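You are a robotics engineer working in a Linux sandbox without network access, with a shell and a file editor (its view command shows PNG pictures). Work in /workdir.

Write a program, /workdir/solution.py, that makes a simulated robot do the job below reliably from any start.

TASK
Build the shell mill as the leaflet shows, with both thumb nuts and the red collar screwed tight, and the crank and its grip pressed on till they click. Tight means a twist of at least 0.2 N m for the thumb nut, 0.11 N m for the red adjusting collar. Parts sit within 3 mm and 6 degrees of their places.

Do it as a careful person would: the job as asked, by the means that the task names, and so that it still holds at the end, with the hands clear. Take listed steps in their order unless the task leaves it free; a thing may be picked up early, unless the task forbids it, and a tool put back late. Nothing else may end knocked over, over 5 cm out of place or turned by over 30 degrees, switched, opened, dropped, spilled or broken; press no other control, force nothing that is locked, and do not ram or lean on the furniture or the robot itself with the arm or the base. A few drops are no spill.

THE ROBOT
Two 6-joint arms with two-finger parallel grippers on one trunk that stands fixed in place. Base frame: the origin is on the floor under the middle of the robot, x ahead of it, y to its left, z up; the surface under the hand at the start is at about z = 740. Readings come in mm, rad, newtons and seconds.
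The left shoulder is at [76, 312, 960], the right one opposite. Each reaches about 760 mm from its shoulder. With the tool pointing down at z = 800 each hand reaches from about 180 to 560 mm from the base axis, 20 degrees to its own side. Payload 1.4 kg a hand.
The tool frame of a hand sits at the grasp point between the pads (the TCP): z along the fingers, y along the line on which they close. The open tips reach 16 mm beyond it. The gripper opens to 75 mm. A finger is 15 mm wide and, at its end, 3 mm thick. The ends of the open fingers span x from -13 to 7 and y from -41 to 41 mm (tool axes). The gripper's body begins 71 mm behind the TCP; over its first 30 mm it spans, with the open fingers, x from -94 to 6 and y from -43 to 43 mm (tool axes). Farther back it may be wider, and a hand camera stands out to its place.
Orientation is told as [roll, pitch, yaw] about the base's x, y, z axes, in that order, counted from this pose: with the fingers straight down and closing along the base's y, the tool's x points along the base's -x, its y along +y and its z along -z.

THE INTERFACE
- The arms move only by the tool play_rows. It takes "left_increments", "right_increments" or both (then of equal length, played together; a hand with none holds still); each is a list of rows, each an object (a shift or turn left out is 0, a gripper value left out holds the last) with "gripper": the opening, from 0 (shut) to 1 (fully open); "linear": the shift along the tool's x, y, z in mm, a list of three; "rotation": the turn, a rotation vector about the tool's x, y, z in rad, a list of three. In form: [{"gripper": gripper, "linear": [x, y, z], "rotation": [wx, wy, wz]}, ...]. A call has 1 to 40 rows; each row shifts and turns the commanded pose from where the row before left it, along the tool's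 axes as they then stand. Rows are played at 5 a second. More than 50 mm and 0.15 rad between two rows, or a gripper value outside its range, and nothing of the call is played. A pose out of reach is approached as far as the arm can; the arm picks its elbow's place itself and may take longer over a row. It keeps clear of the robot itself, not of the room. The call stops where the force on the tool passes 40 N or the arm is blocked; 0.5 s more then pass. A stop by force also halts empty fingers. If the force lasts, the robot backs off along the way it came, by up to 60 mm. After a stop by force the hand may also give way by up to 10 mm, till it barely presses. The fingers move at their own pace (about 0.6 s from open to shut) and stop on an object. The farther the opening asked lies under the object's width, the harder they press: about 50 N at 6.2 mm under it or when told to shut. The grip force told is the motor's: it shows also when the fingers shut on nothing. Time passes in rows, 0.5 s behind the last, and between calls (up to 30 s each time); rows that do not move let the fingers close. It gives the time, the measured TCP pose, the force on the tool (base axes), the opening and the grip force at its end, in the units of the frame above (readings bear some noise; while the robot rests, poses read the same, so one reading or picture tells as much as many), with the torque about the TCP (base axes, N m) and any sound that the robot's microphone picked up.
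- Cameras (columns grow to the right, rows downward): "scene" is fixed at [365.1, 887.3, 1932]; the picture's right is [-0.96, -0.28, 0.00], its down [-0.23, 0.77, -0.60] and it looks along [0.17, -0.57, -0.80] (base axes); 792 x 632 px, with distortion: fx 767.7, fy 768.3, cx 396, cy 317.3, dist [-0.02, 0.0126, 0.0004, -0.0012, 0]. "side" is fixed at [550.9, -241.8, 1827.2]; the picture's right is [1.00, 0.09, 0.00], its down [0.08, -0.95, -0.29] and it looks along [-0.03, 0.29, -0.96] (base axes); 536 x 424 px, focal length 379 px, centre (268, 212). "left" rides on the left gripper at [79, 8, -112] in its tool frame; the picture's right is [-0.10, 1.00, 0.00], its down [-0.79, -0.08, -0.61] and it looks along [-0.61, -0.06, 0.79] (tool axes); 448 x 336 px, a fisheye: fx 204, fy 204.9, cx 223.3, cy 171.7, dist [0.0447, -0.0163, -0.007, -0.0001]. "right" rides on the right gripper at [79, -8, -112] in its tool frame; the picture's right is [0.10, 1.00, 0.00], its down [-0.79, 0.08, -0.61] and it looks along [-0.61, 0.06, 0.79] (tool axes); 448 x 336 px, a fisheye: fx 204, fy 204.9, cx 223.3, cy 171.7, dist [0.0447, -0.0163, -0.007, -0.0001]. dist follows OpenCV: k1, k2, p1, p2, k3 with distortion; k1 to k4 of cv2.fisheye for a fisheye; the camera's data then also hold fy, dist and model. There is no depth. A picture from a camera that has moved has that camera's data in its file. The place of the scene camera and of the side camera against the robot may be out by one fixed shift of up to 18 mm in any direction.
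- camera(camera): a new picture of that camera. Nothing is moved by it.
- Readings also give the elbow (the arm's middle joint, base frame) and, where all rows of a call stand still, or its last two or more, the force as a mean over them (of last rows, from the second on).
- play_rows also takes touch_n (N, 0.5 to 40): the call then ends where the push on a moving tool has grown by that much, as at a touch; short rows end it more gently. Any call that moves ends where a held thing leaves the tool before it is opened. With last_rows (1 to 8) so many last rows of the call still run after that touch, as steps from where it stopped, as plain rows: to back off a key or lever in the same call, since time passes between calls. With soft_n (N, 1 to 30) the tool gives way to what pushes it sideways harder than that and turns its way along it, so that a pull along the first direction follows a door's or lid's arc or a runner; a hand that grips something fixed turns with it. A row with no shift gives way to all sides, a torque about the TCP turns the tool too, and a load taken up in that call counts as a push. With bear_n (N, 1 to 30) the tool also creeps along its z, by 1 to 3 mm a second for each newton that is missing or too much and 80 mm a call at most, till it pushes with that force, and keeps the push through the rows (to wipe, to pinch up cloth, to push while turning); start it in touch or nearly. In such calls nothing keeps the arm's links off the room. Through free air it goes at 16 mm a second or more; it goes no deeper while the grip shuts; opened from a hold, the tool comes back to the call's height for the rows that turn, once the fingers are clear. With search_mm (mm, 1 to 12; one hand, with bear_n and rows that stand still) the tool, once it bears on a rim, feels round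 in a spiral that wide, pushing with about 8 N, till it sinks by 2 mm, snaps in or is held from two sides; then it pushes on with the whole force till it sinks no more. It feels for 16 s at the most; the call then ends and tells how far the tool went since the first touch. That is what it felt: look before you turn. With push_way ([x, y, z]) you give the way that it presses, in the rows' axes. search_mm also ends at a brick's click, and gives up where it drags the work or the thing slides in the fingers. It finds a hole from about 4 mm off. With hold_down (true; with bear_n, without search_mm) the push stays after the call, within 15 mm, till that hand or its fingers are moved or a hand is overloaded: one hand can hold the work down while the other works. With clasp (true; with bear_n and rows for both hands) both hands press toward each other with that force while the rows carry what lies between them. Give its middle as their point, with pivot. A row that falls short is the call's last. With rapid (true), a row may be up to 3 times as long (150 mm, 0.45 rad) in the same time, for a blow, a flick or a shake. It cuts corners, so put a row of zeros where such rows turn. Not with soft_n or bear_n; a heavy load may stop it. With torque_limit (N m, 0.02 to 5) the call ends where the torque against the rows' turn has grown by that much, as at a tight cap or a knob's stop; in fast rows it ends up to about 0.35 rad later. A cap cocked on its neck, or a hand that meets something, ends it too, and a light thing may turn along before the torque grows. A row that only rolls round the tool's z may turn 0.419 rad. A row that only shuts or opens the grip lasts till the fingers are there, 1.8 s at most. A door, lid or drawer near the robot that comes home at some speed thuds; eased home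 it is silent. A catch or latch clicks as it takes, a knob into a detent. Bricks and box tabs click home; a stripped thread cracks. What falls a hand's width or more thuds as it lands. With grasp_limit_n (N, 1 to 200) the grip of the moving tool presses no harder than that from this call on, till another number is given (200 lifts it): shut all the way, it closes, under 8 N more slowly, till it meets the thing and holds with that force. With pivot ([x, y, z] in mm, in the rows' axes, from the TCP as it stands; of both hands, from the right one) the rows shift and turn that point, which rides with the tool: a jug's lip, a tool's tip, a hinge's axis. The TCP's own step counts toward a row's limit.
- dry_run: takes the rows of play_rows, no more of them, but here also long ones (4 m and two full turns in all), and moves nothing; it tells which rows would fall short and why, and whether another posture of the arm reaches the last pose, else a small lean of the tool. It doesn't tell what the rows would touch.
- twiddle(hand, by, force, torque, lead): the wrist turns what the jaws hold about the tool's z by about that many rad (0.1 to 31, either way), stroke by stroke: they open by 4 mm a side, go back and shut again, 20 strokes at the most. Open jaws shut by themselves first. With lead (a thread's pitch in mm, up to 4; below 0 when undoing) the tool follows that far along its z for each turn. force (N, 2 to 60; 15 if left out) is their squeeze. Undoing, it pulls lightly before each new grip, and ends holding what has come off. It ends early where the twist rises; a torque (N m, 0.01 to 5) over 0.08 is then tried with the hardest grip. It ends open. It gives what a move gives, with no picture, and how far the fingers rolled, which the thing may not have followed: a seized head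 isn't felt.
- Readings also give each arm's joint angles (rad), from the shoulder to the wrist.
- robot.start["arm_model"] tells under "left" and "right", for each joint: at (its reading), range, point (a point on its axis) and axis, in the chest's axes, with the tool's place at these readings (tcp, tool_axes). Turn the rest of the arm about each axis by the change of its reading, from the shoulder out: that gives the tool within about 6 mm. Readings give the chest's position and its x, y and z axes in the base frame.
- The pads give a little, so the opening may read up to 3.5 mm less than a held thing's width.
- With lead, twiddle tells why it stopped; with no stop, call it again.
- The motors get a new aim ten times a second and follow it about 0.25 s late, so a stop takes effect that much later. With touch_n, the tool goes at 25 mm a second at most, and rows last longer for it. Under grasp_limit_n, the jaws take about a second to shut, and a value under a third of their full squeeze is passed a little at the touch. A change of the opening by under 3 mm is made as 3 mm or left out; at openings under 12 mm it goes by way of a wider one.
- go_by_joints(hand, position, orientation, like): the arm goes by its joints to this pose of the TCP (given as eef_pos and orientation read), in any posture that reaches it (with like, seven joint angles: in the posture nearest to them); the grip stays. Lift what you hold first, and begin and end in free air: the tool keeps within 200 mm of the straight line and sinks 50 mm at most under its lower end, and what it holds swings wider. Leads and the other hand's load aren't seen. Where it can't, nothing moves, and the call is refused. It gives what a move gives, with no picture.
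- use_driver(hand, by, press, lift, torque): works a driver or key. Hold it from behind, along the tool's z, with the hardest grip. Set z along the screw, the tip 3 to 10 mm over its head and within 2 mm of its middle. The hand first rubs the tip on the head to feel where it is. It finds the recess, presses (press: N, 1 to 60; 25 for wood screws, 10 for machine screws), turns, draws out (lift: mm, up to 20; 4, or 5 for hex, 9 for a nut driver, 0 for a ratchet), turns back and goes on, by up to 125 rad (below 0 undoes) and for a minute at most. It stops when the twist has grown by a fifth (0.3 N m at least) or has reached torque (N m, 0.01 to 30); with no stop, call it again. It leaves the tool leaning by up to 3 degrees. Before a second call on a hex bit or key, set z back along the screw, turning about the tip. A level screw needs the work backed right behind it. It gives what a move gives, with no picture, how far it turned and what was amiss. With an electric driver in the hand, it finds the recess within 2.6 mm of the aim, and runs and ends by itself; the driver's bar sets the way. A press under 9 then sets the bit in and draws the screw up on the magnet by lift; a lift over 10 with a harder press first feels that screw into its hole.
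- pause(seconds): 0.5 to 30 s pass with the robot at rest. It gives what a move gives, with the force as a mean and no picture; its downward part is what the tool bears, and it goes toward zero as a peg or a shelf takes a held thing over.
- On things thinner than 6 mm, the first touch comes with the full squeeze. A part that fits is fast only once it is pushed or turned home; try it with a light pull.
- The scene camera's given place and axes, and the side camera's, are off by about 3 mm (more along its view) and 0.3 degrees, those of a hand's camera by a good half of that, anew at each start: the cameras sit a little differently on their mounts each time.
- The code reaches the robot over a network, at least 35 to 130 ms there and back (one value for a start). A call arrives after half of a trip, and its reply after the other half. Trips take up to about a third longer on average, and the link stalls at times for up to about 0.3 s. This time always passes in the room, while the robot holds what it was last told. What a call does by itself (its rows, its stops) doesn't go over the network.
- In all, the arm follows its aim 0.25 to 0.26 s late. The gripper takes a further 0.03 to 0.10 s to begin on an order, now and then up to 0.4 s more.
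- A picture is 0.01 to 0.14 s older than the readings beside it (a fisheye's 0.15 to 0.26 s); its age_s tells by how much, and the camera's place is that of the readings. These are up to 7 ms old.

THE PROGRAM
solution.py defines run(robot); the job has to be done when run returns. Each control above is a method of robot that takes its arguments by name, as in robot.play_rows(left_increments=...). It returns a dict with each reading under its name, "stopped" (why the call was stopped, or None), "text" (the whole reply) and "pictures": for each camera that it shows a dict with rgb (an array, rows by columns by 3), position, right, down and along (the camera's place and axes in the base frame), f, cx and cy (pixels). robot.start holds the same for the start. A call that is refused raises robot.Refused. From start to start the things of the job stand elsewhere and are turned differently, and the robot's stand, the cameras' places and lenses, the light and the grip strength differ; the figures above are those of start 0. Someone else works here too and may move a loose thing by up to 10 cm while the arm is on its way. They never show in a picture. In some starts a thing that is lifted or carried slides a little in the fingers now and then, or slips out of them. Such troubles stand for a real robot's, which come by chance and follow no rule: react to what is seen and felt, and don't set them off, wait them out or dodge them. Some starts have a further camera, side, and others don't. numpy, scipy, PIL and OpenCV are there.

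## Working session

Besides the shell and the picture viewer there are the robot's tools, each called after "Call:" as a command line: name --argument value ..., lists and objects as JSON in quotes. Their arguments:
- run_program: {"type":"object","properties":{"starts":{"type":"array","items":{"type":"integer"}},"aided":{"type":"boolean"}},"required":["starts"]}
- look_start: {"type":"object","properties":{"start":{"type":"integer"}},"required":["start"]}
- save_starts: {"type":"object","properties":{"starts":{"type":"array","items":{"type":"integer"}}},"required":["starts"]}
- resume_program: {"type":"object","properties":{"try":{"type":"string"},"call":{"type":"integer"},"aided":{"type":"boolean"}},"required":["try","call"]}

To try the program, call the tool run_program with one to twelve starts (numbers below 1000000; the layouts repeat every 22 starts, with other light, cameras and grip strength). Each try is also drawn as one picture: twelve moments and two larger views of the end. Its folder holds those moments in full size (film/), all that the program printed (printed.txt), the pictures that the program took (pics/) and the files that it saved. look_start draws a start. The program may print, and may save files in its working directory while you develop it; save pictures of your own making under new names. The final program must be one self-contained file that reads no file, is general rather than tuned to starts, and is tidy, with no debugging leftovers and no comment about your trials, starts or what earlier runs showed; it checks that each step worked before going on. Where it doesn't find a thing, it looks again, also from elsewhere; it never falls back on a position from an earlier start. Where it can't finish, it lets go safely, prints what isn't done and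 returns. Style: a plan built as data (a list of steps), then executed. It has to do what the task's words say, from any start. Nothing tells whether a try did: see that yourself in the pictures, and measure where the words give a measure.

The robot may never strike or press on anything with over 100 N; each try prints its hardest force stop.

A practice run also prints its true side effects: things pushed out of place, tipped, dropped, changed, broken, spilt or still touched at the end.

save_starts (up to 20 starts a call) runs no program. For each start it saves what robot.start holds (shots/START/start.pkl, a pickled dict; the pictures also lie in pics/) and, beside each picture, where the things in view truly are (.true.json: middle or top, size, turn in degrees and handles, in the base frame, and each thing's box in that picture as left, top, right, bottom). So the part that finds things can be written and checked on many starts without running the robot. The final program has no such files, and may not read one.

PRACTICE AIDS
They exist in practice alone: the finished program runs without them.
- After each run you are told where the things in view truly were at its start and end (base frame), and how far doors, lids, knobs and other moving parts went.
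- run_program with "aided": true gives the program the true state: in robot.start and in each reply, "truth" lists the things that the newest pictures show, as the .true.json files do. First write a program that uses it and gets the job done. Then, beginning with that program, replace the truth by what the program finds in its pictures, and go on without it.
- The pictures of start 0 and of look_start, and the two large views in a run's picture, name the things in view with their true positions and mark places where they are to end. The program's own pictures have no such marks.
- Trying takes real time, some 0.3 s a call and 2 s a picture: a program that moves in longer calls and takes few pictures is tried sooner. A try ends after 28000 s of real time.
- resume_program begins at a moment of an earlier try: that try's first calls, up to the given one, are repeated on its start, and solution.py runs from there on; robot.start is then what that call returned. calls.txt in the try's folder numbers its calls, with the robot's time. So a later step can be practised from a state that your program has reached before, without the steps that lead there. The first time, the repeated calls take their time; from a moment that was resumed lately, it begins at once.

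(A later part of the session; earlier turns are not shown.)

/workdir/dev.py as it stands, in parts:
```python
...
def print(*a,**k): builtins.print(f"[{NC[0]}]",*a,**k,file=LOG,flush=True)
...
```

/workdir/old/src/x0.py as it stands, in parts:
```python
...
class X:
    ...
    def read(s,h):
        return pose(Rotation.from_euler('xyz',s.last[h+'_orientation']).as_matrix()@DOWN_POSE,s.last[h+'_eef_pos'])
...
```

```bash
cd /workdir && cmp solution.py old/final_d.py && echo same && python3 -c "import ast,sys; ast.parse(open('solution.py').read()); print('parses')" && wc -l solution.py
```

```text
same
parses
2785 solution.py
```

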